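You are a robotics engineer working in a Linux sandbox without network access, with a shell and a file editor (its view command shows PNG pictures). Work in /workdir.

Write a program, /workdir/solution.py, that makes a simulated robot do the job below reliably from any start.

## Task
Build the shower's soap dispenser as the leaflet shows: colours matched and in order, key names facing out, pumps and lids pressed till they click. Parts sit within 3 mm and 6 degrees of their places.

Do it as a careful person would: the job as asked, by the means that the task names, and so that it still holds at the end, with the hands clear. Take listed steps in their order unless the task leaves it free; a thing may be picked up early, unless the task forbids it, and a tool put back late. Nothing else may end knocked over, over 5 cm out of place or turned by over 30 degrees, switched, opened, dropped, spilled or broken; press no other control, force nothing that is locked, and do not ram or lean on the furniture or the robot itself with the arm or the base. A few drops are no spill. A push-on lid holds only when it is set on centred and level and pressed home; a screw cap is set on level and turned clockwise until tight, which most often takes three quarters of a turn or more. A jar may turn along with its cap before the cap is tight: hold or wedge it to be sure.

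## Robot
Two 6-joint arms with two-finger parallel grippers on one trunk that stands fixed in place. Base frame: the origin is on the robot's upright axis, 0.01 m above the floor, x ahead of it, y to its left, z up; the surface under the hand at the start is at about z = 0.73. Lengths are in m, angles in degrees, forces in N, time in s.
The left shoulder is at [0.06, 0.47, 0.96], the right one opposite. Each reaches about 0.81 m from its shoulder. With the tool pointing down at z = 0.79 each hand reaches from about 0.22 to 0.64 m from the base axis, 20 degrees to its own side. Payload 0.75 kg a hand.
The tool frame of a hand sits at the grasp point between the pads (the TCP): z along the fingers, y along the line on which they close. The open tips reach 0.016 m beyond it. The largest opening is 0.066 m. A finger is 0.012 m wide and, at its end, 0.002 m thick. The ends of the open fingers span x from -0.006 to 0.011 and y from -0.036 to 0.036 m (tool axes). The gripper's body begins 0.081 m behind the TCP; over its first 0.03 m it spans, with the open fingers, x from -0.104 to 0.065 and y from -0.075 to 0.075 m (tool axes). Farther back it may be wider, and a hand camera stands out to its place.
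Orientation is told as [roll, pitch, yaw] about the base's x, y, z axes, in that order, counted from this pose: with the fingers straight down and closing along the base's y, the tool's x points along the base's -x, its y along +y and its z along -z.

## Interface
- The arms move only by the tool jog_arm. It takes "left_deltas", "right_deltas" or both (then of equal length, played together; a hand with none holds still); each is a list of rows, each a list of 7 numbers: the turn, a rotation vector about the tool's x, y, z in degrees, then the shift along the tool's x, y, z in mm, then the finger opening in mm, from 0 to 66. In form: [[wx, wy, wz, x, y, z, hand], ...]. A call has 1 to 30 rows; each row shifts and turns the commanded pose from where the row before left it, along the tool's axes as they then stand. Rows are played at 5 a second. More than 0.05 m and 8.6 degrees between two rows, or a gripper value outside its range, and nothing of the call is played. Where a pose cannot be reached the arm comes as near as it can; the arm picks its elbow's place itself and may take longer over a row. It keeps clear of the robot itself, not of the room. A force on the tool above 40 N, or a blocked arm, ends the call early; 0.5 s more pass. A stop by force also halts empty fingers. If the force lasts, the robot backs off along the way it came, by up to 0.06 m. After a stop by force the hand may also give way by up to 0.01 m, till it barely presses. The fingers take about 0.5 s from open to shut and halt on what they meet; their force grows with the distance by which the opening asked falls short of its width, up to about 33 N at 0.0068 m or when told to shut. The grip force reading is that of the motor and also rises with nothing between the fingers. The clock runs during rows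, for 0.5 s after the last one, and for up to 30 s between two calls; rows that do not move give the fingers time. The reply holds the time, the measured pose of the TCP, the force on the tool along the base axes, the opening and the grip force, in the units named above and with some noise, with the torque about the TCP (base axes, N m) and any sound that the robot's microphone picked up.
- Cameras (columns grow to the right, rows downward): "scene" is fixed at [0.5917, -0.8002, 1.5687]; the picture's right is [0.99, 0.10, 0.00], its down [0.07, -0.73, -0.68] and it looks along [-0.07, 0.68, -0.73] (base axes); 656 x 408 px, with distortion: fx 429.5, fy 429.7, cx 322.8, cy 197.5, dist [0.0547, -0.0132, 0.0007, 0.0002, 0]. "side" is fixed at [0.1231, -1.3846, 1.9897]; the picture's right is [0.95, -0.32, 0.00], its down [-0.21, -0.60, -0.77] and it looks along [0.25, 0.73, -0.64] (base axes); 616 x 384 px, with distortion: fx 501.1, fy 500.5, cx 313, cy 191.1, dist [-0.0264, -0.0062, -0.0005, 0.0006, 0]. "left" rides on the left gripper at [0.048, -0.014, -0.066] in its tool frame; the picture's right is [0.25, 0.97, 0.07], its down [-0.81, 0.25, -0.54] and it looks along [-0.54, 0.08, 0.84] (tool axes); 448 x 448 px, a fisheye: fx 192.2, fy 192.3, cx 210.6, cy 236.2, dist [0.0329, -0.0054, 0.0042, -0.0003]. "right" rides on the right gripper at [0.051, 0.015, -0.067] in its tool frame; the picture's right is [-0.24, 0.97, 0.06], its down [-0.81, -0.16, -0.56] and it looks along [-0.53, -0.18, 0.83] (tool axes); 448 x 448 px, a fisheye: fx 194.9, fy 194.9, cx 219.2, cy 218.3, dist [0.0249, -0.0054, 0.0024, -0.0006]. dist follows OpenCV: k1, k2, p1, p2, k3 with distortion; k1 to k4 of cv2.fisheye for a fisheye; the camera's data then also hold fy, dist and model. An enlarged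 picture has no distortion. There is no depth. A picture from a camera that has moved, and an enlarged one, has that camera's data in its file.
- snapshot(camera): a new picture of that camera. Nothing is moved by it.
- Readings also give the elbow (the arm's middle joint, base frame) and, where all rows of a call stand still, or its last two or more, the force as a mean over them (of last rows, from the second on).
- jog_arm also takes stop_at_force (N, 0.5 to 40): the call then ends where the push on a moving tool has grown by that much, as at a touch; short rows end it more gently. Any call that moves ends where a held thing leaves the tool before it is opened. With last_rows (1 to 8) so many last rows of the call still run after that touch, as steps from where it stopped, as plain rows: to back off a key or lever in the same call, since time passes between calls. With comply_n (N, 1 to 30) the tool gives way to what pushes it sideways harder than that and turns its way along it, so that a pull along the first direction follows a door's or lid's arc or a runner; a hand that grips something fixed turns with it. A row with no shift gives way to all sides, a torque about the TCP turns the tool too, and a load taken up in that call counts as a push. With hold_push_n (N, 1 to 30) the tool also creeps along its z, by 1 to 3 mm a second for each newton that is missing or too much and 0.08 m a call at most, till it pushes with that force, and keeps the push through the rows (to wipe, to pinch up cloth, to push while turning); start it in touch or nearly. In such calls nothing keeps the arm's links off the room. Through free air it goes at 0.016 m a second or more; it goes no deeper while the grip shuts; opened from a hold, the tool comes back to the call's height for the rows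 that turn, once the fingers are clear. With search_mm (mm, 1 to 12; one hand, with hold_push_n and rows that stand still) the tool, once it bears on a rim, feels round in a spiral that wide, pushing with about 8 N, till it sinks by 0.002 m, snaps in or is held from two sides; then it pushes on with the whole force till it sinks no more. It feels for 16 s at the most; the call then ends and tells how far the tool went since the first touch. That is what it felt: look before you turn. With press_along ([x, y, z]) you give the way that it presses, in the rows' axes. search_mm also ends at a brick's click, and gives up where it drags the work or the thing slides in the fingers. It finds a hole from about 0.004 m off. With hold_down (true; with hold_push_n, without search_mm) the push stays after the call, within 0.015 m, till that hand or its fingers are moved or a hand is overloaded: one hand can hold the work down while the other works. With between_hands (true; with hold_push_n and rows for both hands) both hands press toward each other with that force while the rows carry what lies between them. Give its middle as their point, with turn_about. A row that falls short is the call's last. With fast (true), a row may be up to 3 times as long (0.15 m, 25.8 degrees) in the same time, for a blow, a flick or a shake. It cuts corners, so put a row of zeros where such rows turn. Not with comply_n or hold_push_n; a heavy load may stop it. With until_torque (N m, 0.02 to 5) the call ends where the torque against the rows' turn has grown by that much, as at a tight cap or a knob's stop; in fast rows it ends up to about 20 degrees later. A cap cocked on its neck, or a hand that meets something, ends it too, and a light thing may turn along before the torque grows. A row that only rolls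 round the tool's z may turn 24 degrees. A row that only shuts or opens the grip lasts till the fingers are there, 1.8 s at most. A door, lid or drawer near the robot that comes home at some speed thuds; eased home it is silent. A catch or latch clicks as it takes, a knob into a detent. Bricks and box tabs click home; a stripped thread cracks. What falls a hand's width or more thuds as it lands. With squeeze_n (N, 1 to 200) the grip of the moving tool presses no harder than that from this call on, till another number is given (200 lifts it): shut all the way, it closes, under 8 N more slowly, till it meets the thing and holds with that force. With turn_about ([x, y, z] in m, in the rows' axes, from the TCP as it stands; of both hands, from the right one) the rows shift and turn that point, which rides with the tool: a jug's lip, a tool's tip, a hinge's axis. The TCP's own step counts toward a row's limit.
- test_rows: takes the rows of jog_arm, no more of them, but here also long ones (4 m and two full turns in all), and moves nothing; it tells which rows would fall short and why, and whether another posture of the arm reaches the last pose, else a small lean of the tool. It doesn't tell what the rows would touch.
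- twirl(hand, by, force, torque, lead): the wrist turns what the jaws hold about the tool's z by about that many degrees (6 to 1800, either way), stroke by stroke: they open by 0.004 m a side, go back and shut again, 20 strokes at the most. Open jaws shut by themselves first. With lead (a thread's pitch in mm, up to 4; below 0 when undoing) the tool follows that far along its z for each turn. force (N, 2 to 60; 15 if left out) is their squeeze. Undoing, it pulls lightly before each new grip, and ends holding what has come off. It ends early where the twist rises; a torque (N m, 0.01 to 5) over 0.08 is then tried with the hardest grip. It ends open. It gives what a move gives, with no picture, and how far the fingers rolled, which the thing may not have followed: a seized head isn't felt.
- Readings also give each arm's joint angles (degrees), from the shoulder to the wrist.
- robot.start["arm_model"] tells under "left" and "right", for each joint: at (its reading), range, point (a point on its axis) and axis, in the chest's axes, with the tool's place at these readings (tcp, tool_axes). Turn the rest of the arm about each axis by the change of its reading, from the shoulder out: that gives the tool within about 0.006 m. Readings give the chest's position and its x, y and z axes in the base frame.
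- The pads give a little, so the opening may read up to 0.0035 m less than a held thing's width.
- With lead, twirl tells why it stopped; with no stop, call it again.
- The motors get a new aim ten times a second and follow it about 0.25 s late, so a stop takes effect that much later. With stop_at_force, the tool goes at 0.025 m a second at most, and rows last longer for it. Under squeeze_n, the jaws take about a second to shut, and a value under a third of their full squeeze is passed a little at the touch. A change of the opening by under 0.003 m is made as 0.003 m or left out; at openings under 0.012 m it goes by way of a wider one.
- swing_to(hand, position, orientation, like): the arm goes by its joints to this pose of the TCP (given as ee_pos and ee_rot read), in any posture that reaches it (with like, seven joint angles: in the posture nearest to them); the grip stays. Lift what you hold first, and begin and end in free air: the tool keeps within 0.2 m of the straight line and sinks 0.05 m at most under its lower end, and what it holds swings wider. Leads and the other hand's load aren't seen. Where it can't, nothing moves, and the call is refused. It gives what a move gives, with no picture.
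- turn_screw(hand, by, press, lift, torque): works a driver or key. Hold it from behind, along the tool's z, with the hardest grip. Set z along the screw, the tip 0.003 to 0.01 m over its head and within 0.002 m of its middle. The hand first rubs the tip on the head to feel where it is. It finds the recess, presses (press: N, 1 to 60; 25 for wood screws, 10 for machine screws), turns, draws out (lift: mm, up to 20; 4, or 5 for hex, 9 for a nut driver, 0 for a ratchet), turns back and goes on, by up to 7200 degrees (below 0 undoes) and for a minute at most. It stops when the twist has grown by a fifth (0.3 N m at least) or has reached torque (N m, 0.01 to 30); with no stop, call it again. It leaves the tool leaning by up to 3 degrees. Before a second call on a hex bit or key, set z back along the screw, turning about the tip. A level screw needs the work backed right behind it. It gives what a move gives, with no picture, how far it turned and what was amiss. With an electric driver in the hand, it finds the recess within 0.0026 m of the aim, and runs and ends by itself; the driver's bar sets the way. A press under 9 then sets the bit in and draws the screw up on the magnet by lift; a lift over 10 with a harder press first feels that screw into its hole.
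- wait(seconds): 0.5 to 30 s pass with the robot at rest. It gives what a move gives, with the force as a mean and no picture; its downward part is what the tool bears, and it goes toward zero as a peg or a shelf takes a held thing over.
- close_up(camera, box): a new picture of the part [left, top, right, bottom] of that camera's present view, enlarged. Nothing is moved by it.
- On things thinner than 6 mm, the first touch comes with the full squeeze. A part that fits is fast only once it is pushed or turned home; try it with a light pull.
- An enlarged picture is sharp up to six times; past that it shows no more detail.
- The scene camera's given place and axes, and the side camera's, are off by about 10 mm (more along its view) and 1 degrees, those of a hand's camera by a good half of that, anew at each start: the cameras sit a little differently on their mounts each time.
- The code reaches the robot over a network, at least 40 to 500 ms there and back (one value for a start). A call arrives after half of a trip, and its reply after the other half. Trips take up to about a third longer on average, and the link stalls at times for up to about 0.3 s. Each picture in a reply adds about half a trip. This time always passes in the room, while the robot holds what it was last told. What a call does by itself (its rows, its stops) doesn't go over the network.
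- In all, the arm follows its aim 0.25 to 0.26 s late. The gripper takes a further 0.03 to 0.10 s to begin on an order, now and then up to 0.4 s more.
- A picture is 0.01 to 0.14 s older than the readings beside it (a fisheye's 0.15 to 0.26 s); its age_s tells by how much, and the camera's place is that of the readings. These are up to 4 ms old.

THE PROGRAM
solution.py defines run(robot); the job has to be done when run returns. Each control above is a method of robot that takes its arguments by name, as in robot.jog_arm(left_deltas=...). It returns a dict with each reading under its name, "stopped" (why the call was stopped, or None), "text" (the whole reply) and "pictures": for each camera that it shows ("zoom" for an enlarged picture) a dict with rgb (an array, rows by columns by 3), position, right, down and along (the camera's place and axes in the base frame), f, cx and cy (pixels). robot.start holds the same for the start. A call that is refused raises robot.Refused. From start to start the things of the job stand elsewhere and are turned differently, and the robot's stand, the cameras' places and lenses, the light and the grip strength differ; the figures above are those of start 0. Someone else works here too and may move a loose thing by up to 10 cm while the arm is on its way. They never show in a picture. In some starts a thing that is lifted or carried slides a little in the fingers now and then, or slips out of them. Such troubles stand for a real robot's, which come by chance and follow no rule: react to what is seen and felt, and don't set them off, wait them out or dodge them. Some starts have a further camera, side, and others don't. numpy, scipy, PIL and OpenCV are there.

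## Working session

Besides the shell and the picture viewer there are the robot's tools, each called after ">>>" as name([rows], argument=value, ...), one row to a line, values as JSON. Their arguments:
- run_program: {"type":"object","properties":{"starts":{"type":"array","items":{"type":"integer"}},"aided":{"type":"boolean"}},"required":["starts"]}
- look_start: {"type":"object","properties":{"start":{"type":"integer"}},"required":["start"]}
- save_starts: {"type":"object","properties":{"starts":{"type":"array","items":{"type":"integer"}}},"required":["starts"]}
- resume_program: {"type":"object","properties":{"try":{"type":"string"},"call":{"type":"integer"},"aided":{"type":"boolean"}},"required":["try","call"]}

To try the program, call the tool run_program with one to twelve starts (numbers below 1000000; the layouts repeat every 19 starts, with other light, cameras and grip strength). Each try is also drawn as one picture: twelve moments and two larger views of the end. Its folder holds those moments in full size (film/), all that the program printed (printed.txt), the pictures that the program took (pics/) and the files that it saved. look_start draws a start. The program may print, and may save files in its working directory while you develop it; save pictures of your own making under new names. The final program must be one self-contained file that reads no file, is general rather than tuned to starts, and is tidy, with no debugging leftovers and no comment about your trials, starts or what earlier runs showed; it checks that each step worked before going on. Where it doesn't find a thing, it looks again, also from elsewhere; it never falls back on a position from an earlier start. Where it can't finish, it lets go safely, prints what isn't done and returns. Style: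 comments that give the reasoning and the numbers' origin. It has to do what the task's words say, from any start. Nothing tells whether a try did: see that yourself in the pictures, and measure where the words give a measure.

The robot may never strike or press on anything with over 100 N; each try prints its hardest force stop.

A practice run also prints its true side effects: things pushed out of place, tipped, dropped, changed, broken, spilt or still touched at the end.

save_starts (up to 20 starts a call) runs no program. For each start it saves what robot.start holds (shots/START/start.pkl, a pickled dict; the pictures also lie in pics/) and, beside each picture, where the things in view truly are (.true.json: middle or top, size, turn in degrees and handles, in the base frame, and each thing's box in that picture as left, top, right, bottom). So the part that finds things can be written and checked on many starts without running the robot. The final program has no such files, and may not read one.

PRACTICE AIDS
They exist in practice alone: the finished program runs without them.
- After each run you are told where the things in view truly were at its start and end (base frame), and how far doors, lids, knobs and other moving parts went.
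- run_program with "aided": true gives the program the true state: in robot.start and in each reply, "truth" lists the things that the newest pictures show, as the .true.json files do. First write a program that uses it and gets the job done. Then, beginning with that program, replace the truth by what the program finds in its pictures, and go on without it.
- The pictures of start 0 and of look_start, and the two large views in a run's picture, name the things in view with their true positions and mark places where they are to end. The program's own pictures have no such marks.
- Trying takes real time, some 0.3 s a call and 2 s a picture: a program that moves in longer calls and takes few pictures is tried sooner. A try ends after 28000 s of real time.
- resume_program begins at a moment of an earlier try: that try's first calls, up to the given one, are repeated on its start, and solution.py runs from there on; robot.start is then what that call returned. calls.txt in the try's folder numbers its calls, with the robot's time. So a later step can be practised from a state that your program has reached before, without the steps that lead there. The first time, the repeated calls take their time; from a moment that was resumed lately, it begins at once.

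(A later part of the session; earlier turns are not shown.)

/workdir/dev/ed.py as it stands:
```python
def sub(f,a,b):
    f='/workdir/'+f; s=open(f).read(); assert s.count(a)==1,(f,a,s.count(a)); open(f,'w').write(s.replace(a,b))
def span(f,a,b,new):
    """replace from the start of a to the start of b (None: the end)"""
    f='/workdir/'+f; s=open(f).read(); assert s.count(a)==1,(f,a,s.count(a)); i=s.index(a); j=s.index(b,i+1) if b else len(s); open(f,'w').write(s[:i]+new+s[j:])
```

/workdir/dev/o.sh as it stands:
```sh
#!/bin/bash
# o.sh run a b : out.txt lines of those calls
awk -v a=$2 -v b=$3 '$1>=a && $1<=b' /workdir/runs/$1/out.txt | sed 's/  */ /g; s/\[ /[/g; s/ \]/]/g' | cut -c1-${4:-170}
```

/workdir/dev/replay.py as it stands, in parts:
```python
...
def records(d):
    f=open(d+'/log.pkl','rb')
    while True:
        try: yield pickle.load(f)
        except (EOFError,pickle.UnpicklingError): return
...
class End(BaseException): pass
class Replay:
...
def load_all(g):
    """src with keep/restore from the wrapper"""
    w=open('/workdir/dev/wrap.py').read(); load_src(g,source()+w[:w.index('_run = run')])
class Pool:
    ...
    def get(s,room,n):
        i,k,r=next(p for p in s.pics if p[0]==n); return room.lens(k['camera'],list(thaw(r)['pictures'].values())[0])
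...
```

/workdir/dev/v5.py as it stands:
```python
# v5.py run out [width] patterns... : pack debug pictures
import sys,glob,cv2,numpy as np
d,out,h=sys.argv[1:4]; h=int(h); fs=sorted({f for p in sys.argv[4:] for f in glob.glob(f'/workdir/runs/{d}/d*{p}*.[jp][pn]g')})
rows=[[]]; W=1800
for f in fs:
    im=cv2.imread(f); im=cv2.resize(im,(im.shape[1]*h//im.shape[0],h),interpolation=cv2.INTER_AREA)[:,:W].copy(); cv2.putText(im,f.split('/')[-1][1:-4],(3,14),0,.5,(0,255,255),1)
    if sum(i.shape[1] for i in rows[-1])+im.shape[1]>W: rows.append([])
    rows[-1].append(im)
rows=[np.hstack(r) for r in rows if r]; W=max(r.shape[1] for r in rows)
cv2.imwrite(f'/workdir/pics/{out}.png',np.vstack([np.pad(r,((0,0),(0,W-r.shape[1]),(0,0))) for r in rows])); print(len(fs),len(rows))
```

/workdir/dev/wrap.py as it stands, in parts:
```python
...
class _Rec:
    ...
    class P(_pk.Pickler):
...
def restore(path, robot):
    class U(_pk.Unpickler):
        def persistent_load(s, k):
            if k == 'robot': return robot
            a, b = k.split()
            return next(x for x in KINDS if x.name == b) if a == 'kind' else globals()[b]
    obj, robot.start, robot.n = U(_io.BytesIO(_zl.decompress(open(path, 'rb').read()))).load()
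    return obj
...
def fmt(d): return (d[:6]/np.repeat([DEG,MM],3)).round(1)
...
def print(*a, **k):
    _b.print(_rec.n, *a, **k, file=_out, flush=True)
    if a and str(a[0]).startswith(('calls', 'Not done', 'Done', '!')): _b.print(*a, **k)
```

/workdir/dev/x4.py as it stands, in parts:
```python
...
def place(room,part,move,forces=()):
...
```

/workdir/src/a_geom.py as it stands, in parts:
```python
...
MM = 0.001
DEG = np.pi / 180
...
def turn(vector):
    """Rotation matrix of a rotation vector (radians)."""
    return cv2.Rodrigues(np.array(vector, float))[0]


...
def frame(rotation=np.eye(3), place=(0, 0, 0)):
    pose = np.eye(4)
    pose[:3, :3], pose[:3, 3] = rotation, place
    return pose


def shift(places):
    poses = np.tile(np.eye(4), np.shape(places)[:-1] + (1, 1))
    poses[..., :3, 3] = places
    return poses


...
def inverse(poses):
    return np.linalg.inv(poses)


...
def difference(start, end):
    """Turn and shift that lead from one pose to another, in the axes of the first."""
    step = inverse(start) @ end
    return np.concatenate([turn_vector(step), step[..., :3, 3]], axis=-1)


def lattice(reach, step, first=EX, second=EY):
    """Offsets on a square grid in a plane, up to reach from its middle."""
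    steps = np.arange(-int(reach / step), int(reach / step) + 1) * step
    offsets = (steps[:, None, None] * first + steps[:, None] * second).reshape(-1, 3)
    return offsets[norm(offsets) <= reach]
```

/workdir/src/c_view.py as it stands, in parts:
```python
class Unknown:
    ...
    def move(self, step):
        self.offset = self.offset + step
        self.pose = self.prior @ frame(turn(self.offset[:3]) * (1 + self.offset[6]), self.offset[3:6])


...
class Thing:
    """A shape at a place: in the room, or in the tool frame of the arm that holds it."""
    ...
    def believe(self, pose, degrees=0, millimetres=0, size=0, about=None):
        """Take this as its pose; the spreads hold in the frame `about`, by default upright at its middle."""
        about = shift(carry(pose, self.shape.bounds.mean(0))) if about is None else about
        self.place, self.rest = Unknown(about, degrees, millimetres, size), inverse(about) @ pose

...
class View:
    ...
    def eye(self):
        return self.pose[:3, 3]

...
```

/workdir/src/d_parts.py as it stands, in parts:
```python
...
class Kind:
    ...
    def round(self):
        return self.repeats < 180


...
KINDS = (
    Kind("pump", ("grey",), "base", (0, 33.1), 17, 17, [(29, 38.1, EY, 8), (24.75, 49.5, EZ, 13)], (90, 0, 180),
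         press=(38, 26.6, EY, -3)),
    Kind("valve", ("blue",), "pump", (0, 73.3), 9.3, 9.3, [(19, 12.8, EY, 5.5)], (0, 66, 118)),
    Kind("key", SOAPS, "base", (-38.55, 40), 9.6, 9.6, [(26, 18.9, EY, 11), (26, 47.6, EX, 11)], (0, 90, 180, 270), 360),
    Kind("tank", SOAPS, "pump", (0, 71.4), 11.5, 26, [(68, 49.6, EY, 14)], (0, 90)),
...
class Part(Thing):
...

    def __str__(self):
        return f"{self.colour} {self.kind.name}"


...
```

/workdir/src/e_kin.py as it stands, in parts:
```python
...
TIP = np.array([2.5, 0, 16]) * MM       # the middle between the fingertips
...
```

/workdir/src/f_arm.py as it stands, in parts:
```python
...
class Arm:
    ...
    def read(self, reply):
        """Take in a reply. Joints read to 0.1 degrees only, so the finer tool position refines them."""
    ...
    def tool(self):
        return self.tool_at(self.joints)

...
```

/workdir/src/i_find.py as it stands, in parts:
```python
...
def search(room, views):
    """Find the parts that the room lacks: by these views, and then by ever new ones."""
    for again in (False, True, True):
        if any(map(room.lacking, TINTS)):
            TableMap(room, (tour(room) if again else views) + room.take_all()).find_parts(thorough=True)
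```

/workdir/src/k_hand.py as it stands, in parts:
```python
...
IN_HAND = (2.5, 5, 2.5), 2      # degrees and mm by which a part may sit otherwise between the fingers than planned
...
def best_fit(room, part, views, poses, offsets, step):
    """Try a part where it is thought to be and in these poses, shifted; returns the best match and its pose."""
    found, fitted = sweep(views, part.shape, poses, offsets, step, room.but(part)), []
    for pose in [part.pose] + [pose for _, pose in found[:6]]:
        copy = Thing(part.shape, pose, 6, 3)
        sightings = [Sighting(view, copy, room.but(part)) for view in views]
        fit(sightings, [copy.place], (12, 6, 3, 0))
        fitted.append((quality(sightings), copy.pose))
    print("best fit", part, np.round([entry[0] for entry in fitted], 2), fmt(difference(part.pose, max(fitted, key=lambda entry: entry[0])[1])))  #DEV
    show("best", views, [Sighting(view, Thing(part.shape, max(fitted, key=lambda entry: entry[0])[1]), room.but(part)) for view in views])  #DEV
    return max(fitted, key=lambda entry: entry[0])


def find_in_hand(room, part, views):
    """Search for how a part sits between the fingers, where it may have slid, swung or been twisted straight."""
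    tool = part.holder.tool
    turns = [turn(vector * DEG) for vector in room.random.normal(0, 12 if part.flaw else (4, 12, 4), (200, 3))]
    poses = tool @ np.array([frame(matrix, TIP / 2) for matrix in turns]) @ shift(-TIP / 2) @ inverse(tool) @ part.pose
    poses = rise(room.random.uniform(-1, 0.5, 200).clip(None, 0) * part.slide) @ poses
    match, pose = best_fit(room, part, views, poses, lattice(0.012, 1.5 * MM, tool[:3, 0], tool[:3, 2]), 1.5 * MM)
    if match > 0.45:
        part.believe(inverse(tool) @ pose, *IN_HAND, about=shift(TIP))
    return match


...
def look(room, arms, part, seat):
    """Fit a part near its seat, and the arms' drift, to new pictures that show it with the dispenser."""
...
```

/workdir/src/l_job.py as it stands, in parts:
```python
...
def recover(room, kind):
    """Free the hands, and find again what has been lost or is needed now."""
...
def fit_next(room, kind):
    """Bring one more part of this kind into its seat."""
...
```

```bash
cd /workdir; grep -n "class Unknown" -A32 src/*.py | cut -d- -f3- ; grep -n "class Thing" -A50 src/*.py | cut -d- -f3-; grep -n "^def fit" -A45 src/*.py | cut -d- -f3-; cd dev; python3 v5.py 041_start132 b137 448 '1279_' '1283_'
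```

```text
src/c_view.py:3:class Unknown:
    """A pose that is to be found: what was believed beforehand, how far off that may be, and its best value."""

    def __init__(self, pose, degrees, millimetres, size=0):
        self.prior, self.pose, self.offset = pose, pose, np.zeros(7)
        self.allow(degrees, millimetres, size)

    def allow(self, degrees, millimetres, size=0):
        self.spread = np.r_[np.ones(3) * degrees * DEG, np.ones(3) * millimetres * MM, size]

    def move(self, step):
        self.offset = self.offset + step
        self.pose = self.prior @ frame(turn(self.offset[:3]) * (1 + self.offset[6]), self.offset[3:6])


def product(chain):
    """The pose at the end of a chain of poses and Unknowns."""
    return functools.reduce(np.matmul, [getattr(link, "pose", link) for link in chain], np.eye(4))


class Thing:
    """A shape at a place: in the room, or in the tool frame of the arm that holds it."""

    def __init__(self, shape, pose, degrees=0, millimetres=0):
        self.shape, self.holder = shape, None
        self.believe(pose, degrees, millimetres)

    def believe(self, pose, degrees=0, millimetres=0, size=0, about=None):
        """Take this as its pose; the spreads hold in the frame `about`, by default upright at its middle."""
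        about = shift(carry(pose, self.shape.bounds.mean(0))) if about is None else about
        self.place, self.rest = Unknown(about, degrees, millimetres, size), inverse(about) @ pose

    @property
src/c_view.py:23:class Thing:
    """A shape at a place: in the room, or in the tool frame of the arm that holds it."""

    def __init__(self, shape, pose, degrees=0, millimetres=0):
        self.shape, self.holder = shape, None
        self.believe(pose, degrees, millimetres)

    def believe(self, pose, degrees=0, millimetres=0, size=0, about=None):
        """Take this as its pose; the spreads hold in the frame `about`, by default upright at its middle."""
        about = shift(carry(pose, self.shape.bounds.mean(0))) if about is None else about
        self.place, self.rest = Unknown(about, degrees, millimetres, size), inverse(about) @ pose

    @property
    def chain(self):
        return (self.holder.chain if self.holder else []) + [self.place, self.rest]

    @property
    def pose(self):
        return product(self.chain)

    @property
    def middle(self):
        return carry(self.pose, self.shape.bounds.mean(0))

    @property
    def radius(self):
        return norm(np.ptp(self.shape.bounds, axis=0)) / 2

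    def corners(self, margin=0.0):
        return carry(self.pose, np.array(list(itertools.product(*(self.shape.bounds + [[-margin], [margin]]).T))))

    def hull(self, margin):
        """Points that lie a margin round it."""
        return carry(self.pose, (self.shape.rim[::2, None] + margin * np.r_[np.eye(3), -np.eye(3)]).reshape(-1, 3))


# ---------------------------------------------------------------- pictures

class View:
    """One picture with its lens; chain leads from the room to the camera, and balls stand for the robot."""

    def __init__(self, picture, camera=None, chain=None, balls=np.zeros((0, 4))):
        self.rgb = np.ascontiguousarray(picture["rgb"])
        self.size = np.array(self.rgb.shape[1::-1])
        self.focal = np.array([picture["f"], picture.get("fy", picture["f"])], float)
        self.centre = np.array([picture["cx"], picture["cy"]], float)
        self.fisheye = picture.get("model") == "fisheye"
        self.dist = np.r_[picture.get("dist", []), np.zeros(5)][:5]
        axes = np.column_stack([picture[name] for name in ("right", "down", "along")])
        self.chain = chain or [frame(turn(turn_vector(axes)), picture["position"])]
        self.camera, self.balls = camera, balls
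src/c_view.py:236:def fit(sightings, free, slacks=(5, 2.5, 0)):
    """Move the free poses till the models' edges lie on the pictures'; slacks are the pixels of play in each round."""
    slots = {unknown: np.arange(7 * i, 7 * i + 7) for i, unknown in enumerate(dict.fromkeys(free))}
    for slack in slacks if slots else ():
        for sighting in sightings:
            sighting.search(2.5 * slack + 4)
        for _ in range(4):
            matrix = np.eye(7 * len(slots))
            vector = np.concatenate([unknown.offset / (unknown.spread + 1e-12) for unknown in slots])
            for sighting in sightings:
                slopes = len(sighting.points) and sighting.slopes(slots)
                if slopes:
                    errors, weights = sighting.misfit(slack)
                    # Neighbouring points err alike, so six of them count as one.
                    weights = weights / sighting.noise ** 2 / 6
                    slot, slope = np.concatenate([slots[u] for u in slopes]), np.hstack(list(slopes.values()))
                    matrix[np.ix_(slot, slot)] += slope.T * weights @ slope
                    vector[slot] += slope.T @ (weights * errors)
            step = -np.linalg.solve(matrix, vector)
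            for unknown, slot in slots.items():
                unknown.move(step[slot] * unknown.spread)


def quality(sightings):
    """Share of the expected edge points that lie on an edge. Coarse views count less; few points prove little."""
    return sum((s.misfit(0)[1] > 0.2) @ s.detail for s in sightings) / (sum(s.detail.sum() for s in sightings) + 10)


def sweep(views, shape, poses, offsets, step, others=()):
    """For each of the poses, its best shifted copy with a score; the best first."""
    found = []
    for pose in poses:
        sightings = [Sighting(view, Thing(shape, pose), others) for view in views]
        scores = sum(s.sweep(offsets, step) for s in sightings) / (sum(len(s.points) for s in sightings) + 20)
        found.append((scores.max(), shift(offsets[scores.argmax()]) @ pose))
    return sorted(found, key=lambda entry: -entry[0])

src/l_job.py:109:def fit_next(room, kind):
    """Bring one more part of this kind into its seat."""
    part, station = next_pair(room, kind, open_stations(room, kind))
    seat = seat_of(room, kind, station)
    for other in in_the_way(room, part, seat):
        put_aside(room, other)
    for _ in range(6):
        if not bring(room, part, seat) or part.seated:
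            break
    if not part.seated:
        raise Trouble(f"no way was found to bring the {part} to its seat")


def steps_left(room):
    return [kind for kind in KINDS if not room.order or open_stations(room, kind)]


def build(room):
    """Do the leaflet's steps in their order; give up after ten setbacks in one of them."""
    setbacks = dict.fromkeys(KINDS, 0)
    while steps_left(room):
        kind = steps_left(room)[0]
        keep(room, room.robot)  #DEV
        try:
            recover(room, kind)
            fit_next(room, kind)
        except Trouble as trouble:
            print("! Setback:", trouble, room.robot.n)  #DEV
            setbacks[kind] += 1
            if setbacks[kind] == 10:
                raise


def run(robot):
    room = Room(robot)
    try:
        survey(room)
        build(room)
        print("Done: the dispenser is built.")
    except (Trouble, robot.Refused) as trouble:
        print(f"Not done, since {trouble}. Steps left: {', '.join(kind.name for kind in steps_left(room))}.")
    for step in (free_hands, free_hands, Room.park_both):
        with contextlib.suppress(Trouble, robot.Refused):
            step(room)
    keep(room, room.robot)  #DEV
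3 2
```

View /workdir/pics/b137.png

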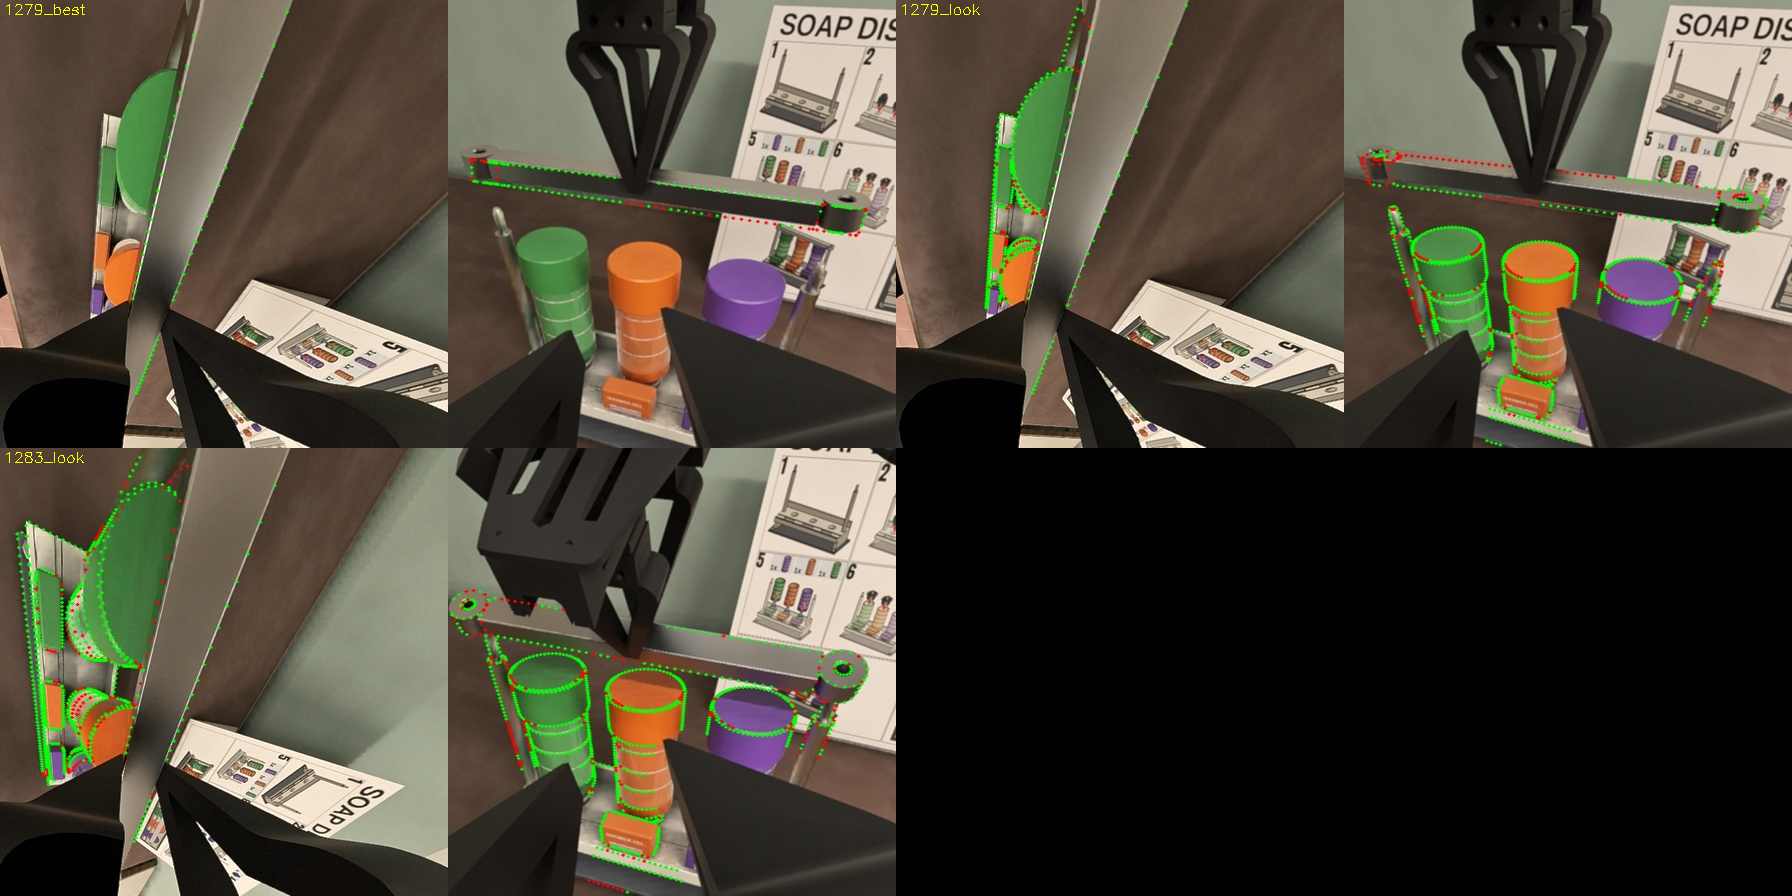

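```bash
cd /workdir; cat src/b_shape.py; sed -n '/^class Sighting/,/^def fit/p' src/c_view.py; grep -n "IN_HAND\|best_fit" src/*.py
```

```text
class Shape:
    """A rigid thing as edges (to find it in pictures) and solids (to hide and to hit); built in mm."""

    def __init__(self, spacing=3):
        self.spacing = spacing
        self.points, self.tangents = np.zeros((0, 3)), np.zeros((0, 3))
        self.flanks = np.zeros((0, 5))      # x, y, z, radius, slope: outline points of turned parts
        self.fillets = np.zeros((0, 10))    # point, two face normals, radius: rounded box edges
        self.cones = np.zeros((0, 6))       # x, y, lower radius and z, upper radius and z
        self.boxes = np.zeros((0, 2, 3))    # lower and upper corner

    def steps(self, length):
        count = max(1, int(round(length / self.spacing)))
        return ((np.arange(count) + 0.5) / count)[:, None]

    def add_edge(self, points, tangents):
        self.points = np.vstack([self.points, points * MM])
        self.tangents = np.vstack([self.tangents, np.broadcast_to(tangents, points.shape)])

    def line(self, *corners):
        corners = np.array(corners, float)
        for a, b in zip(corners, corners[1:]):
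            self.add_edge(a + self.steps(norm(b - a)) * (b - a), unit(b - a))
        return self

    def rings(self, *rings, x=0, y=0):
        for radius, z in rings:
            angle = 2 * np.pi * self.steps(max(2 * np.pi * radius, 16 * self.spacing))
            outward = np.cos(angle) * EX + np.sin(angle) * EY
            self.add_edge(radius * outward + (x, y, z), np.cross(EZ, outward))
        return self

    def cone(self, low, high, x=0, y=0, outline=True):
        (r0, z0), (r1, z1) = low, high
        self.cones = np.vstack([self.cones, np.array([x, y, r0, z0, r1, z1]) * MM])
        if outline:
            flank = np.array([x, y, z0, r0, 0]) + self.steps(1.5 * (z1 - z0)) * [0, 0, z1 - z0, r1 - r0, 0]
            self.flanks = np.vstack([self.flanks, flank * MM + [0, 0, 0, 0, (r1 - r0) / (z1 - z0)]])
        return self

    def box(self, low, high, fillet=None):
        corners = np.array([low, high], float)
        inset = 0.3 * (fillet or 0) * np.array([[1], [-1]])     # keeps the solid inside its rounded edges
        self.boxes = np.vstack([self.boxes, (corners + inset)[None] * MM])
        if fillet is not None:
            middle, half = corners.mean(0), (corners[1] - corners[0]) / 2 - fillet
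            for axis, p, q in itertools.product(range(3), (-1, 1), (-1, 1)):
                along, a, b = np.roll(np.eye(3), -axis, 0) * [[1], [p], [q]]
                points = middle + half * (a + b + (2 * self.steps(2 * half[axis]) - 1) * along)
                rest = np.tile(np.r_[a, b, fillet * MM], (len(points), 1))
                self.fillets = np.vstack([self.fillets, np.hstack([points * MM, rest])])
        return self

    def scaled(self, factor):
        shape = Shape()
        shape.points, shape.cones, shape.boxes = self.points * factor, self.cones * factor, self.boxes * factor
        shape.tangents, shape.flanks = self.tangents, self.flanks * ([factor] * 4 + [1])
        shape.fillets = self.fillets * ([factor] * 3 + [1] * 6 + [factor])
        return shape

    def bounds(self):
        """Lower and upper corner of the box round all solids."""
        x, y, r0, z0, r1, z1 = self.cones.T
        r = np.maximum(r0, r1)
        corners = np.vstack([self.boxes.reshape(-1, 3), np.c_[x - r, y - r, z0], np.c_[x + r, y + r, z1]])
        return np.array([corners.min(0), corners.max(0)])

    def rim(self):
        """Points on all its edges."""
        centre, a, b, radius = np.split(self.fillets, [3, 6, 9], axis=1)
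        return np.vstack([self.points, centre + radius * a, centre + radius * b])

    def edges(self, eye):
        """Points on the edges and outlines, their directions, and which of them show from eye."""
        centre, radius, slope = self.flanks[:, :3], self.flanks[:, 3:4], self.flanks[:, 4:]
        to_eye = eye - centre
        cosine = (radius + slope * to_eye[:, 2:]) / (norm(to_eye[:, :2])[:, None] + 1e-9)
        points, tangents, shown = [self.points], [self.tangents], [np.ones(len(self.points), bool)]
        for side in (-1, 1):
            angle = np.arctan2(to_eye[:, 1:2], to_eye[:, :1]) + side * np.arccos(np.clip(cosine, -1, 1))
            outward = np.cos(angle) * EX + np.sin(angle) * EY
            points.append(centre + radius * outward)
            tangents.append(unit(EZ + slope * outward))
            shown.append(abs(cosine[:, 0]) < 0.95)
        centre, a, b, radius = np.split(self.fillets, [3, 6, 9], axis=1)
        facing_a, facing_b = (((eye - centre) * n).sum(1, keepdims=True) for n in (a, b))
        points.append(centre + radius * unit(a * abs(facing_b) + b * abs(facing_a)))
        tangents.append(np.cross(a, b))
        shown.append((facing_a * facing_b)[:, 0] < 0)
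        points = np.vstack(points)
        return points, np.vstack(tangents), np.concatenate(shown) & ~self.hides(eye, points, -0.3 * MM)

    def hides(self, eye, points, grow):
        """Whether a solid, grown on all sides, lies between eye and each point."""
        ray = (points - eye)[:, None] + 1e-12
        hidden = np.zeros(len(points), bool)
        if len(self.boxes):
            a, b = (self.boxes[:, 0] - grow - eye) / ray, (self.boxes[:, 1] + grow - eye) / ray
            hidden |= (np.minimum(a, b).max(2).clip(0) < np.maximum(a, b).min(2).clip(None, 1)).any(1)
        if len(self.cones):
            x, y, r0, z0, r1, z1 = self.cones.T
            dx, dy, dz = np.moveaxis(ray, 2, 0)
            a, b = (z0 - grow - eye[2]) / dz, (z1 + grow - eye[2]) / dz
            near, far = np.minimum(a, b).clip(0), np.maximum(a, b).clip(None, 1)
            slope = (r1 - r0) / (z1 - z0)
            x, y, r, dr = eye[0] - x, eye[1] - y, r0 + grow + slope * (eye[2] - z0), slope * dz
            deepest = (-(x * dx + y * dy - r * dr) / (dx * dx + dy * dy - dr * dr + 1e-15)).clip(near, far)
            for t in (near, far, deepest):
                hidden |= ((near < far) & (np.hypot(x + t * dx, y + t * dy) < r + t * dr)).any(1)
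        return hidden

    def distance(self, points):
        """Distance of points from the solids; below zero inside."""
        points = points[..., None, :]
        nearest = np.full(points.shape[:-2], np.inf)
        if len(self.boxes):
            gap = np.maximum(self.boxes[:, 0] - points, points - self.boxes[:, 1])
            nearest = (norm(gap.clip(0)) + gap.max(-1).clip(None, 0)).min(-1)
        if len(self.cones):
            x, y, r0, z0, r1, z1 = self.cones.T
            out = np.hypot(points[..., 0] - x, points[..., 1] - y) - np.maximum(r0, r1)
            over = np.maximum(z0 - points[..., 2], points[..., 2] - z1)
            gap = np.hypot(out.clip(0), over.clip(0)) + np.maximum(out, over).clip(None, 0)
            nearest = np.minimum(nearest, gap.min(-1))
        return nearest


def fill(low, high, radius=np.inf):
    """Balls (x, y, z, radius) that fill a box; a quarter too large, so that they reach into its corners."""
    low, high = np.array([low, high], float)
    radius = min(radius, *(high - low) / 2)
    rows = [np.linspace(a + radius, b - radius, int(np.ceil((b - a - 2.1 * radius) / (1.6 * radius))) + 1)
            for a, b in zip(low, high)]
    return np.array(list(itertools.product(*rows, [1.25 * radius])))


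def carry_balls(poses, balls):
    centres = carry(poses, balls[:, :3])
    return np.concatenate([centres, np.broadcast_to(balls[:, 3:], centres.shape[:-1] + (1,))], axis=-1)


def behind_balls(eye, points, balls):
    """For each point: whether one of the balls lies between eye and it."""
    centres, hidden = balls[:, :3] - eye, []
    least = np.sqrt((norm(centres) ** 2 - balls[:, 3] ** 2).clip(0))
    for rays in np.array_split(points - eye, len(points) // 1000 + 1):
        along = unit(rays) @ centres.T
        hidden.append(((along > least) & (along < norm(rays)[:, None])).any(1))
    return np.concatenate(hidden)
class Sighting:
    """A thing in a view: ties the poses in both chains to the edges that the picture shows."""

    def __init__(self, view, thing, others=()):
        self.view, self.shape, self.chain = view, thing.shape, thing.chain
        self.others = [other for other in others if other is not thing]
        self.outline()

    def in_camera(self):
        return inverse(self.view.pose) @ product(self.chain)

    def outline(self):
        """Choose the model's edge points that should show, with their pixels and normals."""
        pose = self.in_camera()
        eye = inverse(pose)[:3, 3]
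        points, tangents, facing = self.shape.edges(eye)
        points, tangents = points[facing], tangents[facing]
        pixels = self.view.project(carry(pose, points))
        step = self.view.project(carry(pose, points + tangents * MM)) - pixels
        per_mm = self.view.focal[0] * MM / norm(points - eye)
        shown = (norm(step) > 0.25 * per_mm) & self.view.shows(carry(product(self.chain), points), self.others)
        self.points, self.pixels, self.share = points[shown], pixels[shown], shown.sum() / max(len(shown), 1)
        self.normals = unit(step[shown]) @ [[0, 1], [-1, 0]]
        # An edge is found to 0.4 pixels, and the models are true to 0.2 mm.
        self.noise, self.detail = np.hypot(0.4, 0.2 * per_mm[shown]), (per_mm[shown] / 2).clip(0, 1)

    def flow(self):
        """How each point's pixel moves with the room's x, y and z."""
        points = carry(product(self.chain), self.points)[:, None] + 1e-5 * np.eye(4, 3)
        pixels = self.view.pixels(points.reshape(-1, 3)).reshape(-1, 4, 2)
        return (pixels[:, :3] - pixels[:, 3:]) / 1e-5

    def sweep(self, offsets, step):
        """How many of the points would lie on an edge, with the thing shifted by each offset (step apart)."""
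        if not len(self.points):
            return np.zeros(len(offsets))
        flow = self.flow()
        level = int(np.clip(np.log2(norm(flow).max(1).mean() * step) + 0.3, 0, 4))
        maps = self.view.edge_maps(level)
        pixels = np.round((self.pixels[:, None] + offsets @ flow) / 2 ** level).astype(int)
        directions = np.round(np.arctan2(*self.normals.T[::-1]) * 8 / np.pi).astype(int) % 8
        return maps[pixels[..., 1].clip(0, maps.shape[0] - 1), pixels[..., 0].clip(0, maps.shape[1] - 1),
                    directions[:, None]].sum(0) / 255

    def search(self, reach):
        """Collect the picture's edges along each point's normal."""
        self.outline()
        self.offsets, self.scores = np.zeros((2, len(self.points), 1))
        if len(self.points):
            steps = np.arange(-int(reach) - 2, int(reach) + 3)
            track = self.pixels[:, None] + steps[:, None] * self.normals[:, None]
            sideways = self.normals[:, None] @ [[0, 1], [-1, 0]]
            left, middle, right = (cv2.remap(self.view.smooth(), np.float32(track + side * sideways), None,
                                             cv2.INTER_CUBIC, borderMode=cv2.BORDER_REPLICATE) for side in (-1, 0, 1))
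            levels = (left + middle + right) / 3
            across = (levels[:, 2:] - levels[:, :-2]) / 2
            score, height = edge_score(across, cv2.blur(right - left, (3, 1))[:, 1:-1] / 2), norm(across)
            before, peak, after = height[:, :-2], height[:, 1:-1], height[:, 2:]
            self.scores = score[:, 1:-1] * (peak > before) * (peak >= after)
            self.offsets = steps[2:-2] + ((after - before) / (2 * (2 * peak - before - after).clip(1e-6))).clip(-1, 1)

    def misfit(self, slack):
        """Each point's distance in pixels from its likeliest edge, and that match's weight."""
        moved = self.view.project(carry(self.in_camera(), self.points)) - self.pixels
        errors = (moved * self.normals).sum(1)[:, None] - self.offsets
        weights = self.scores * np.exp(-0.5 * (errors / np.maximum(slack, 2 * self.noise)[:, None]) ** 2)
        best = np.arange(len(errors)), weights.argmax(1)
        return errors[best], weights[best]

    def slopes(self, free):
        """How each point's error changes with each free pose: with its turn, shift and size, per spread."""
        points, pull = carry(product(self.chain), self.points), (self.flow() * self.normals[:, None]).sum(2)
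        slopes = {}
        for sign, chain in ((1, self.chain), (-1, self.view.chain)):
            for i, link in enumerate(chain):
                if isinstance(link, Unknown) and link in free:
                    pose = product(chain[:i]) @ link.prior @ shift(link.offset[3:6])
                    lever, local = carry(inverse(pose), points), sign * pull @ pose[:3, :3]
                    slope = np.c_[np.cross(lever, local), local, (lever * local).sum(1)] * link.spread
                    slopes[link] = slopes.get(link, 0) + slope
        return slopes


def fit(sightings, free, slacks=(5, 2.5, 0)):
src/k_hand.py:5:IN_HAND = (2.5, 5, 2.5), 2      # degrees and mm by which a part may sit otherwise between the fingers than planned
src/k_hand.py:86:    part.believe(shift(miss * [1, 0, 1]) @ inverse(move.grasp), *IN_HAND, about=shift(TIP))
src/k_hand.py:94:def best_fit(room, part, views, poses, offsets, step):
src/k_hand.py:113:    match, pose = best_fit(room, part, views, poses, lattice(0.012, 1.5 * MM, tool[:3, 0], tool[:3, 2]), 1.5 * MM)
src/k_hand.py:115:        part.believe(inverse(tool) @ pose, *IN_HAND, about=shift(TIP))
src/k_hand.py:326:    match, pose = best_fit(room, part, views, poses, lattice(0.015, 2.5 * MM), 2.5 * MM)
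src/l_job.py:73:    match, pose = best_fit(room, part, views, poses, lattice(0.018, 2 * MM), 2 * MM)
```

```bash
cd /workdir/dev; python3 - <<'E'
from ed import *
sub('src/k_hand.py','''IN_HAND = (2.5, 5, 2.5), 2      # degrees and mm by which a part may sit otherwise between the fingers than planned


''','')
sub('src/k_hand.py','part.believe(shift(miss * [1, 0, 1]) @ inverse(move.grasp), *IN_HAND, about=shift(TIP))','part.believe_held(shift(miss * [1, 0, 1]) @ inverse(move.grasp))')
sub('src/k_hand.py','part.believe(inverse(tool) @ pose, *IN_HAND, about=shift(TIP))','part.believe_held(inverse(tool) @ pose)')
sub('src/k_hand.py','''def best_fit(room, part, views, poses, offsets, step):
    """Try a part where it is thought to be and in these poses, shifted; returns the best match and its pose."""
''','''def best_fit(room, part, views, poses, offsets, step, degrees=6, axes=np.eye(3)):
    """Try a part where it is thought to be and in these poses, shifted, and let it turn by about so many degrees.

    Returns the best match and its pose.
    """
''')
sub('src/k_hand.py','''        copy = Thing(part.shape, pose, 6, 3)
''','''        copy = Thing(part.shape, pose)
        copy.believe(pose, degrees, 3, about=frame(axes, copy.middle))
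''')
sub('src/k_hand.py','''    tool = part.holder.tool
    turns = [turn(vector * DEG) for vector in room.random.normal(0, 12 if part.flaw else (4, 12, 4), (200, 3))]
''','''    tool, degrees = part.holder.tool, 12 if part.flaw else (1.6 * part.wobble, 12, 1.6 * part.wobble)
    turns = [turn(vector * DEG) for vector in room.random.normal(0, degrees, (200, 3))]
''')
sub('src/k_hand.py','''    match, pose = best_fit(room, part, views, poses, lattice(0.012, 1.5 * MM, tool[:3, 0], tool[:3, 2]), 1.5 * MM)
''','''    offsets = lattice(0.012, 1.5 * MM, tool[:3, 0], tool[:3, 2])
    match, pose = best_fit(room, part, views, poses, offsets, 1.5 * MM, np.minimum(degrees, 6), tool[:3, :3])
''')
sub('src/d_parts.py','''    def __str__(self):
''','''    @property
    def wobble(self):
        """Degrees by which it may turn against the pads; flat faces lie fast on them."""
        return 2.5 if self.kind.round else 0.5

    def believe_held(self, pose):
        """Take this as its pose in the tool frame; most easily it swings about the line on which the fingers close."""
        self.believe(pose, (self.wobble, 5, self.wobble), 2, about=shift(TIP))

    def __str__(self):
''')
E
cat > t64.py <<'E'
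# replay the bar step with the new code up to the first look
from replay import *
import re
for d in sys.argv[1:]:
    out=open(f'/workdir/runs/{d}/out.txt').read()
    ns=sorted(int(re.search(r'state_(\d+)',f)[1]) for f in glob.glob(f'/workdir/runs/{d}/state_*.z'))
    lids=[int(l.split()[0]) for l in out.splitlines() if re.search(r'sits \w+ lid',l)]
    if 'sits grey bar' not in out: continue
    n0=min(n for n in ns if n>=max(lids))
    load_all(globals()); _rec=r=Replay('/workdir/runs/'+d); os.chdir('/tmp'); show=keep=print=lambda *a,**k:0
    for _ in range(n0): next(r.it)
    room=restore(f'/workdir/runs/{d}/state_{n0}.z',r)
    def insert(room,part,seat):
        views,match=look(room,room.arms.values(),part,seat); a=fmt(part.place.offset); before=part.pose
        m2=find_in_hand(room,part,views)
        P(d,round(match,2),a,round(m2,2),fmt(difference(before,part.pose))); raise End('')
    try: recover(room,KINDS[6]); fit_next(room,KINDS[6])
    except (End,Trouble) as e: str(e) and P(d,e)
E
(python3 t64.py $(cd ../runs; ls -d 041_*) > /tmp/a.txt 2>&1 &  python3 t64.py $(cd ../runs; ls -d 042_*) >/tmp/b.txt 2>&1; wait); cat /tmp/a.txt | sed 's/  */ /g'
```

```text
041_start128 0.79 [ 0.3 -0.5 -0.3 0.5 0.4 0.5] 0.61 [-1. 0.8 -0.1 0. 0.1 -1.5]
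041_start129 0.79 [ 0.5 -0.8 0.4 1.3 -0.2 -0.4] 0.78 [ 0.5 0. -0. 0. 0.1 0.1]
041_start130 0.82 [-0. 0.3 0.1 -0.3 -0.4 -0.3] 0.81 [-0. -0. -0. 0. 0. 0.]
041_start131 0.38 [ 0. 0.1 0. -2.4 -0.5 -0.4] 0.81 [ 0.3 -5.3 2. 11.1 -1.7 -4.2]
041_start132 0.8 [-0. -0.2 0.2 -0.3 1.8 1.9] 0.64 [-0.7 0.8 -0.1 -0.2 -0.6 -1.5]
041_start133 0.78 [ 0.8 -0.5 0.4 -2. 0.4 4.7] 0.8 [ 2. -0. 0.1 -1.1 0.4 0.1]
041_start134 the left arm was stopped: stopped in row 6 (left hand): the held thing left the tool; the commanded pose is now the measured one
041_start135 0.81 [-0.2 0.9 -0.2 -5.6 0.2 2. ] 0.82 [-0.3 -0.1 0.1 -0.2 -0.1 -0. ]
041_start136 0.76 [ 0.1 -0. 0.4 0.3 -0.3 0.4] 0.75 [-0.2 -0.1 0.3 0.1 -0.5 -0.2]
041_start137 diverged at 1184: jog_arm None vs swing_to None
041_start138 0.77 [-0.8 -0.2 0.1 4.3 0.2 -2.1] 0.79 [ 1.3 -0. 0.1 -0.1 0.2 -0. ]
```

```bash
cd /workdir/dev; cat > s9.py <<'E'
import re,glob,sys,numpy as np,collections
F=collections.defaultdict(list); G=collections.defaultdict(list); L=collections.defaultdict(list)
for f in sorted(sum((glob.glob(f'/workdir/runs/{p}_*/out.txt') for p in sys.argv[1:]),[])):
    kind=None; first=False
    for l in open(f):
        m=re.search(r'(\w+) found \[(.*?)\] ([\d.]+)',l)
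        if m: kind=m[1]; v=[float(x) for x in m[2].split()]; F[kind].append(v+[float(m[3])]); first=True; z=v[5]
        m=re.search(r'look \[(.*?)\] moved \[(.*?)\]',l)
        if m and first and float(m[1].split()[5])>30: L[kind].append([float(x) for x in m[2].split()]+[z]); first=False
np.set_printoptions(suppress=True,linewidth=200)
for k in F:
    a=np.array(F[k]); b=np.array(L[k]); print(k,len(a),'found z',np.percentile(a[:,5],[5,25,50,75,95]).round(1),'in hand x',np.percentile(b[:,3],[5,50,95]).round(1),'y',np.percentile(b[:,4],[5,50,95]).round(1),'z',np.percentile(b[:,5],[5,50,95]).round(1),'corr',np.corrcoef(b[:,5],b[:,6])[0,1].round(2))
E
python3 s9.py 035 037 041; grep -h Setback ../runs/0{35,37,41}_*/out.txt | sed 's/[0-9.]\+/N/g; s/green\|orange\|purple/C/' | sort | uniq -c | sort -rn
```

```text
pump 155 found z [-1.3 -0.2  0.2  0.5  1.2] in hand x [-0.6 -0.1  0.6] y [-0.2  0.1  0.4] z [-0.4  0.2  1.1] corr 0.21
valve 116 found z [-0.1  1.6  2.1  2.5  3. ] in hand x [-1.1 -0.3  0.5] y [-0.3  0.1  0.5] z [-0.6  0.8  2.2] corr -0.12
key 136 found z [-1.1 -0.1  0.6  1.   1.6] in hand x [-1.  -0.4  0.8] y [-0.5  0.1  0.7] z [-0.8  0.   1.9] corr -0.17
tank 105 found z [-0.3  0.2  0.6  0.9  1.4] in hand x [-0.4  0.1  0.9] y [-0.4  0.1  0.6] z [-1.1 -0.1  1.5] corr 0.18
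strainer 103 found z [-0.4  0.2  0.6  1.   1.9] in hand x [-0.6  0.   0.5] y [-0.3  0.1  0.4] z [-0.6 -0.1  0.5] corr 0.09
lid 110 found z [-0.8 -0.3  0.   0.6  1.3] in hand x [-0.4  0.   0.6] y [-0.3  0.1  0.4] z [-0.7 -0.2  0.4] corr 0.06
bar 48 found z [-1.2 -0.2  0.3  1.   2.7] in hand x [-2.8  0.3  2.2] y [-0.6  0.5  1.7] z [-0.7  0.8  3.3] corr 0.21
      8 N ! Setback: the grey pump is not where it was N
      8 N ! Setback: no way was found to bring the grey strainer to its seat N
      8 N ! Setback: no further valve is to be seen N
      5 N ! Setback: the left arm was stopped: stopped in row N (left hand): the held thing left the tool; the commanded pose is now the measured one N
      4 N ! Setback: the fingers shut to N mm, which does not fit the blue valve N
      3 N ! Setback: the C tank does not go into its seat N
      2 N ! Setback: the right arm was stopped: out of reach N
      2 N ! Setback: the grey strainer is not where it was N
      2 N ! Setback: the grey pump did not stay where it was set down N
      2 N ! Setback: the grey bar has slipped out of the fingers N
      2 N ! Setback: the grey bar could not be carried anywhere in that grip N
      2 N ! Setback: the blue valve is not where it was N
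      2 N ! Setback: the C tank has slipped out of the fingers N
      1 N ! Setback: the right arm was stopped: stopped in row N (right hand): the held thing left the tool; the commanded pose is now the measured one N
      1 N ! Setback: the right arm cannot go straight on from here N
      1 N ! Setback: the left arm was stopped: out of reach N
      1 N ! Setback: the grey pump has slipped out of the fingers N
      1 N ! Setback: the grey bar does not show clearly between the fingers N
      1 N ! Setback: the blue valve has slipped out of the fingers N
      1 N ! Setback: the C tank is not where it was N
```

```bash
cd /workdir; dev/o.sh 041_start128 485 560 | grep -v lower | head -30; grep -l "does not fit the blue valve" runs/0[34]*/out.txt; ls runs/041_start128/d0[45]*; grep -h -A1 "valve found" runs/0{35,37,41}_*/out.txt | grep grip | awk '{print $NF}' | sort -n | uniq -c | tr '\n' ';'
```

```text
492 ! Setback: the blue valve is not where it was 492
508 identify blue 0.98 [0.473 -0.1 0.728] ['right', 'side'] [(0.84, 'valve', 118, 157), (0.56, 'valve', 66, -21), (0.55, 'valve', 66, -23), (0.55, 'valve', 66, -24), (0.5
508 plan blue valve 15.8 moves 3 right grip 12 [3.8 1.5]
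514 blue valve found [0.5 0.9 -0.5 -0.7 1.4 -0.8] 0.87
520 grip [0.2 -0.3 0.1] [0.1 -0.2 -0.2 -1. -0.6 0.] 6.9
523 ! Setback: the fingers shut to 23 mm, which does not fit the blue valve 523
523 plan blue valve 15.2 moves 3 right grip 12 [3.1 1.5]
529 blue valve found [0.5 -3.7 2. -0.7 1.1 -0.2] 0.83
533 grip [-0. 0.4 -0.2] [-0. -0.5 0. -1.1 -0.1 0.4] 6.3
536 ! Setback: the fingers shut to 24 mm, which does not fit the blue valve 536
536 plan blue valve 16.5 moves 3 right grip 12 [3.8 1.7]
542 blue valve found [0.5 -4.2 2.3 -0.2 1.1 0.1] 0.78
552 grip [0.3 0.5 0.3] [0. -0.4 0.1 -1.8 0.2 0.9] -1.3
554 hold blue valve 0.05
554 best fit blue valve [0.15 0.59 0.61 0.59 0.61 0.63 0.63] [-17.2 -4.7 -5.2 1.2 -9.5 -3.7]
558 hold blue valve 0.63
558 best fit blue valve [0.59 0.43 0.37 0.43 0.38 0.37 0.41] [-0.9 -0.7 0. 0.2 -0.3 0.1]
runs/041_start128/out.txt
runs/041_start128/d0407_look.jpg
runs/041_start128/d0410_look.jpg
runs/041_start128/d0427_look.jpg
runs/041_start128/d0437_loose.jpg
runs/041_start128/d0453_loose.jpg
runs/041_start128/d0473_look.jpg
runs/041_start128/d0476_look.jpg
runs/041_start128/d0484_look.jpg
runs/041_start128/d0492_loose.jpg
runs/041_start128/d0514_loose.jpg
runs/041_start128/d0529_loose.jpg
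runs/041_start128/d0542_loose.jpg
runs/041_start128/d0554_best.jpg
runs/041_start128/d0558_best.jpg
runs/041_start128/d0571_loose.jpg
runs/041_start128/d0576_loose.jpg
runs/041_start128/d0579_loose.jpg
runs/041_start128/d0597_loose.jpg
      1 -13.3;      1 -1.9;      8 -1.7;     15 -1.6;     20 -1.5;     29 -1.4;     12 -1.3;     22 -1.2;      3 -1.1;      1 -1.0;      1 6.3;      1 6.4;      1 6.9;
```

```bash
cd /workdir; dev/o.sh 041_start128 427 462 | grep -v lower | head; cd dev; python3 v5.py 041_start128 c128 448 '0437_' '0453_' '0492_'; cat > t65.py <<'E'
from replay import *
for i,(n,k,r) in enumerate(records('/workdir/runs/041_start128')):
    if 434<=i<=448 and isinstance(r,dict):
        s='right'
        P(i,n,[(a,len(b)) if 'deltas' in a else (a,b) for a,b in k.items() if a in('camera','left_deltas','right_deltas')],r.get('clock'),r.get(s+'_ee_pos'),r.get(s+'_ee_rot'),r.get(s+'_grip_width'),r.get(s+'_wrist_force'),[l for l in r['text'].splitlines() if l.startswith('heard')])
    if i>448: break
E
python3 t65.py; ls ../runs/041_start128 | head -30 | tr '\n' ' '; grep -i valve ../runs/041_start128/printed.txt | head -3
```

```text
427 look [0.3 0.2 -0. -0.2 0.4 0.1] moved [-0.2 0.3 0. -0.2 -0.1 0.1] [0.8, 0.86] 0.87
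427 sits grey pump [0.3 0.2 -0. -0.2 0.4 0.1]
427 plan blue valve 4.2 moves 1 right grip 32 [0.7 1.4]
437 blue valve found [0.2 -0. 0. -0.2 -0.6 2.1] 0.81
440 grip [-1.2 -0.3 -0.1] [-0. -0.2 0.3 -1.7 -0.4 0.2] -13.3
443 ! Setback: the fingers shut to 23 mm, which does not fit the blue valve 443
443 plan blue valve 2.5 moves 1 left grip 34 [0.3 0.3]
453 blue valve found [0.1 0. -0. -0.5 0.4 2.6] 0.86
461 grip [0.3 0.3 -0.4] [-0.2 -0.2 -0.1 0.2 0.1 -0.4] -1.5
3 2
434 snapshot [('camera', 'right')] None None None None None []
435 swing_to [] 923.6 [0.4833, -0.1395, 0.8647] [-1.6, -42.8, 98.8] 0.0232 [1.1, -0.1, -2.2] []
436 jog_arm [('right_deltas', 7)] 925.8 [0.4828, -0.1401, 0.8115] [-1.4, -42.6, 98.0] 0.0232 [0.3, 0.5, 1.3] []
437 close_up [('camera', 'right')] None None None None None []
438 jog_arm [('right_deltas', 6)] 927.8 [0.4855, -0.1407, 0.7846] [-1.6, -42.7, 98.1] 0.0232 [-5.7, -3.1, 3.2] []
439 jog_arm [('right_deltas', 5)] 929.4 [0.4846, -0.1423, 0.7669] [-1.6, -42.4, 98.0] 0.0232 [0.2, 1.1, 2.1] []
440 jog_arm [('right_deltas', 5)] 931.0 [0.4846, -0.1429, 0.7667] [-1.6, -42.3, 98.0] 0.0 [-0.9, 0.6, -0.9] []
441 jog_arm [('right_deltas', 5)] 932.6 [0.4846, -0.1428, 0.7667] [-1.6, -42.3, 98.0] 0.0 [-1.1, -0.3, -1.0] []
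442 jog_arm [('right_deltas', 5)] 934.4 [0.4846, -0.1428, 0.7667] [-1.6, -42.3, 98.0] 0.023 [-1.8, -0.4, -0.1] []
443 jog_arm [('right_deltas', 9)] 936.8 [0.4827, -0.1433, 0.8124] [-1.4, -42.3, 98.5] 0.023 [5.1, 2.1, -3.6] []
444 swing_to [] 939.3 [0.4829, -0.1433, 0.8124] [-1.4, -42.3, 98.5] 0.023 [1.6, 1.0, -0.8] []
445 jog_arm [('right_deltas', 30)] 946.0 [0.3577, -0.2694, 1.0458] [-0.5, -34.8, 57.9] 0.023 [4.6, 1.1, 1.2] []
446 jog_arm [('right_deltas', 20)] 950.5 [0.2633, -0.366, 1.0627] [3.5, -45.6, 23.7] 0.023 [1.5, 1.7, 1.8] []
447 swing_to [] 951.4 [0.2633, -0.366, 1.0627] [3.5, -45.6, 23.7] 0.023 [1.3, 1.6, 2.2] []
448 jog_arm [('left_deltas', 30)] 958.0 [0.2633, -0.366, 1.0627] [3.6, -45.6, 23.7] 0.023 [1.6, 1.0, 2.5] []
calls.txt d0165_loose.jpg d0173_best.jpg d0190_loose.jpg d0199_loose.jpg d0223_loose.jpg d0233_loose.jpg d0250_look.jpg d0254_look.jpg d0271_look.jpg d0294_look.jpg d0304_loose.jpg d0325_loose.jpg d0332_loose.jpg d0353_look.jpg d0356_look.jpg d0372_look.jpg d0384_loose.jpg d0407_look.jpg d0410_look.jpg d0427_look.jpg d0437_loose.jpg d0453_loose.jpg d0473_look.jpg d0476_look.jpg d0484_look.jpg d0492_loose.jpg d0514_loose.jpg d0529_loose.jpg d0542_loose.jpg ! Setback: the fingers shut to 23 mm, which does not fit the blue valve 443
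! Setback: the blue valve is not where it was 492
! Setback: the fingers shut to 23 mm, which does not fit the blue valve 523
```

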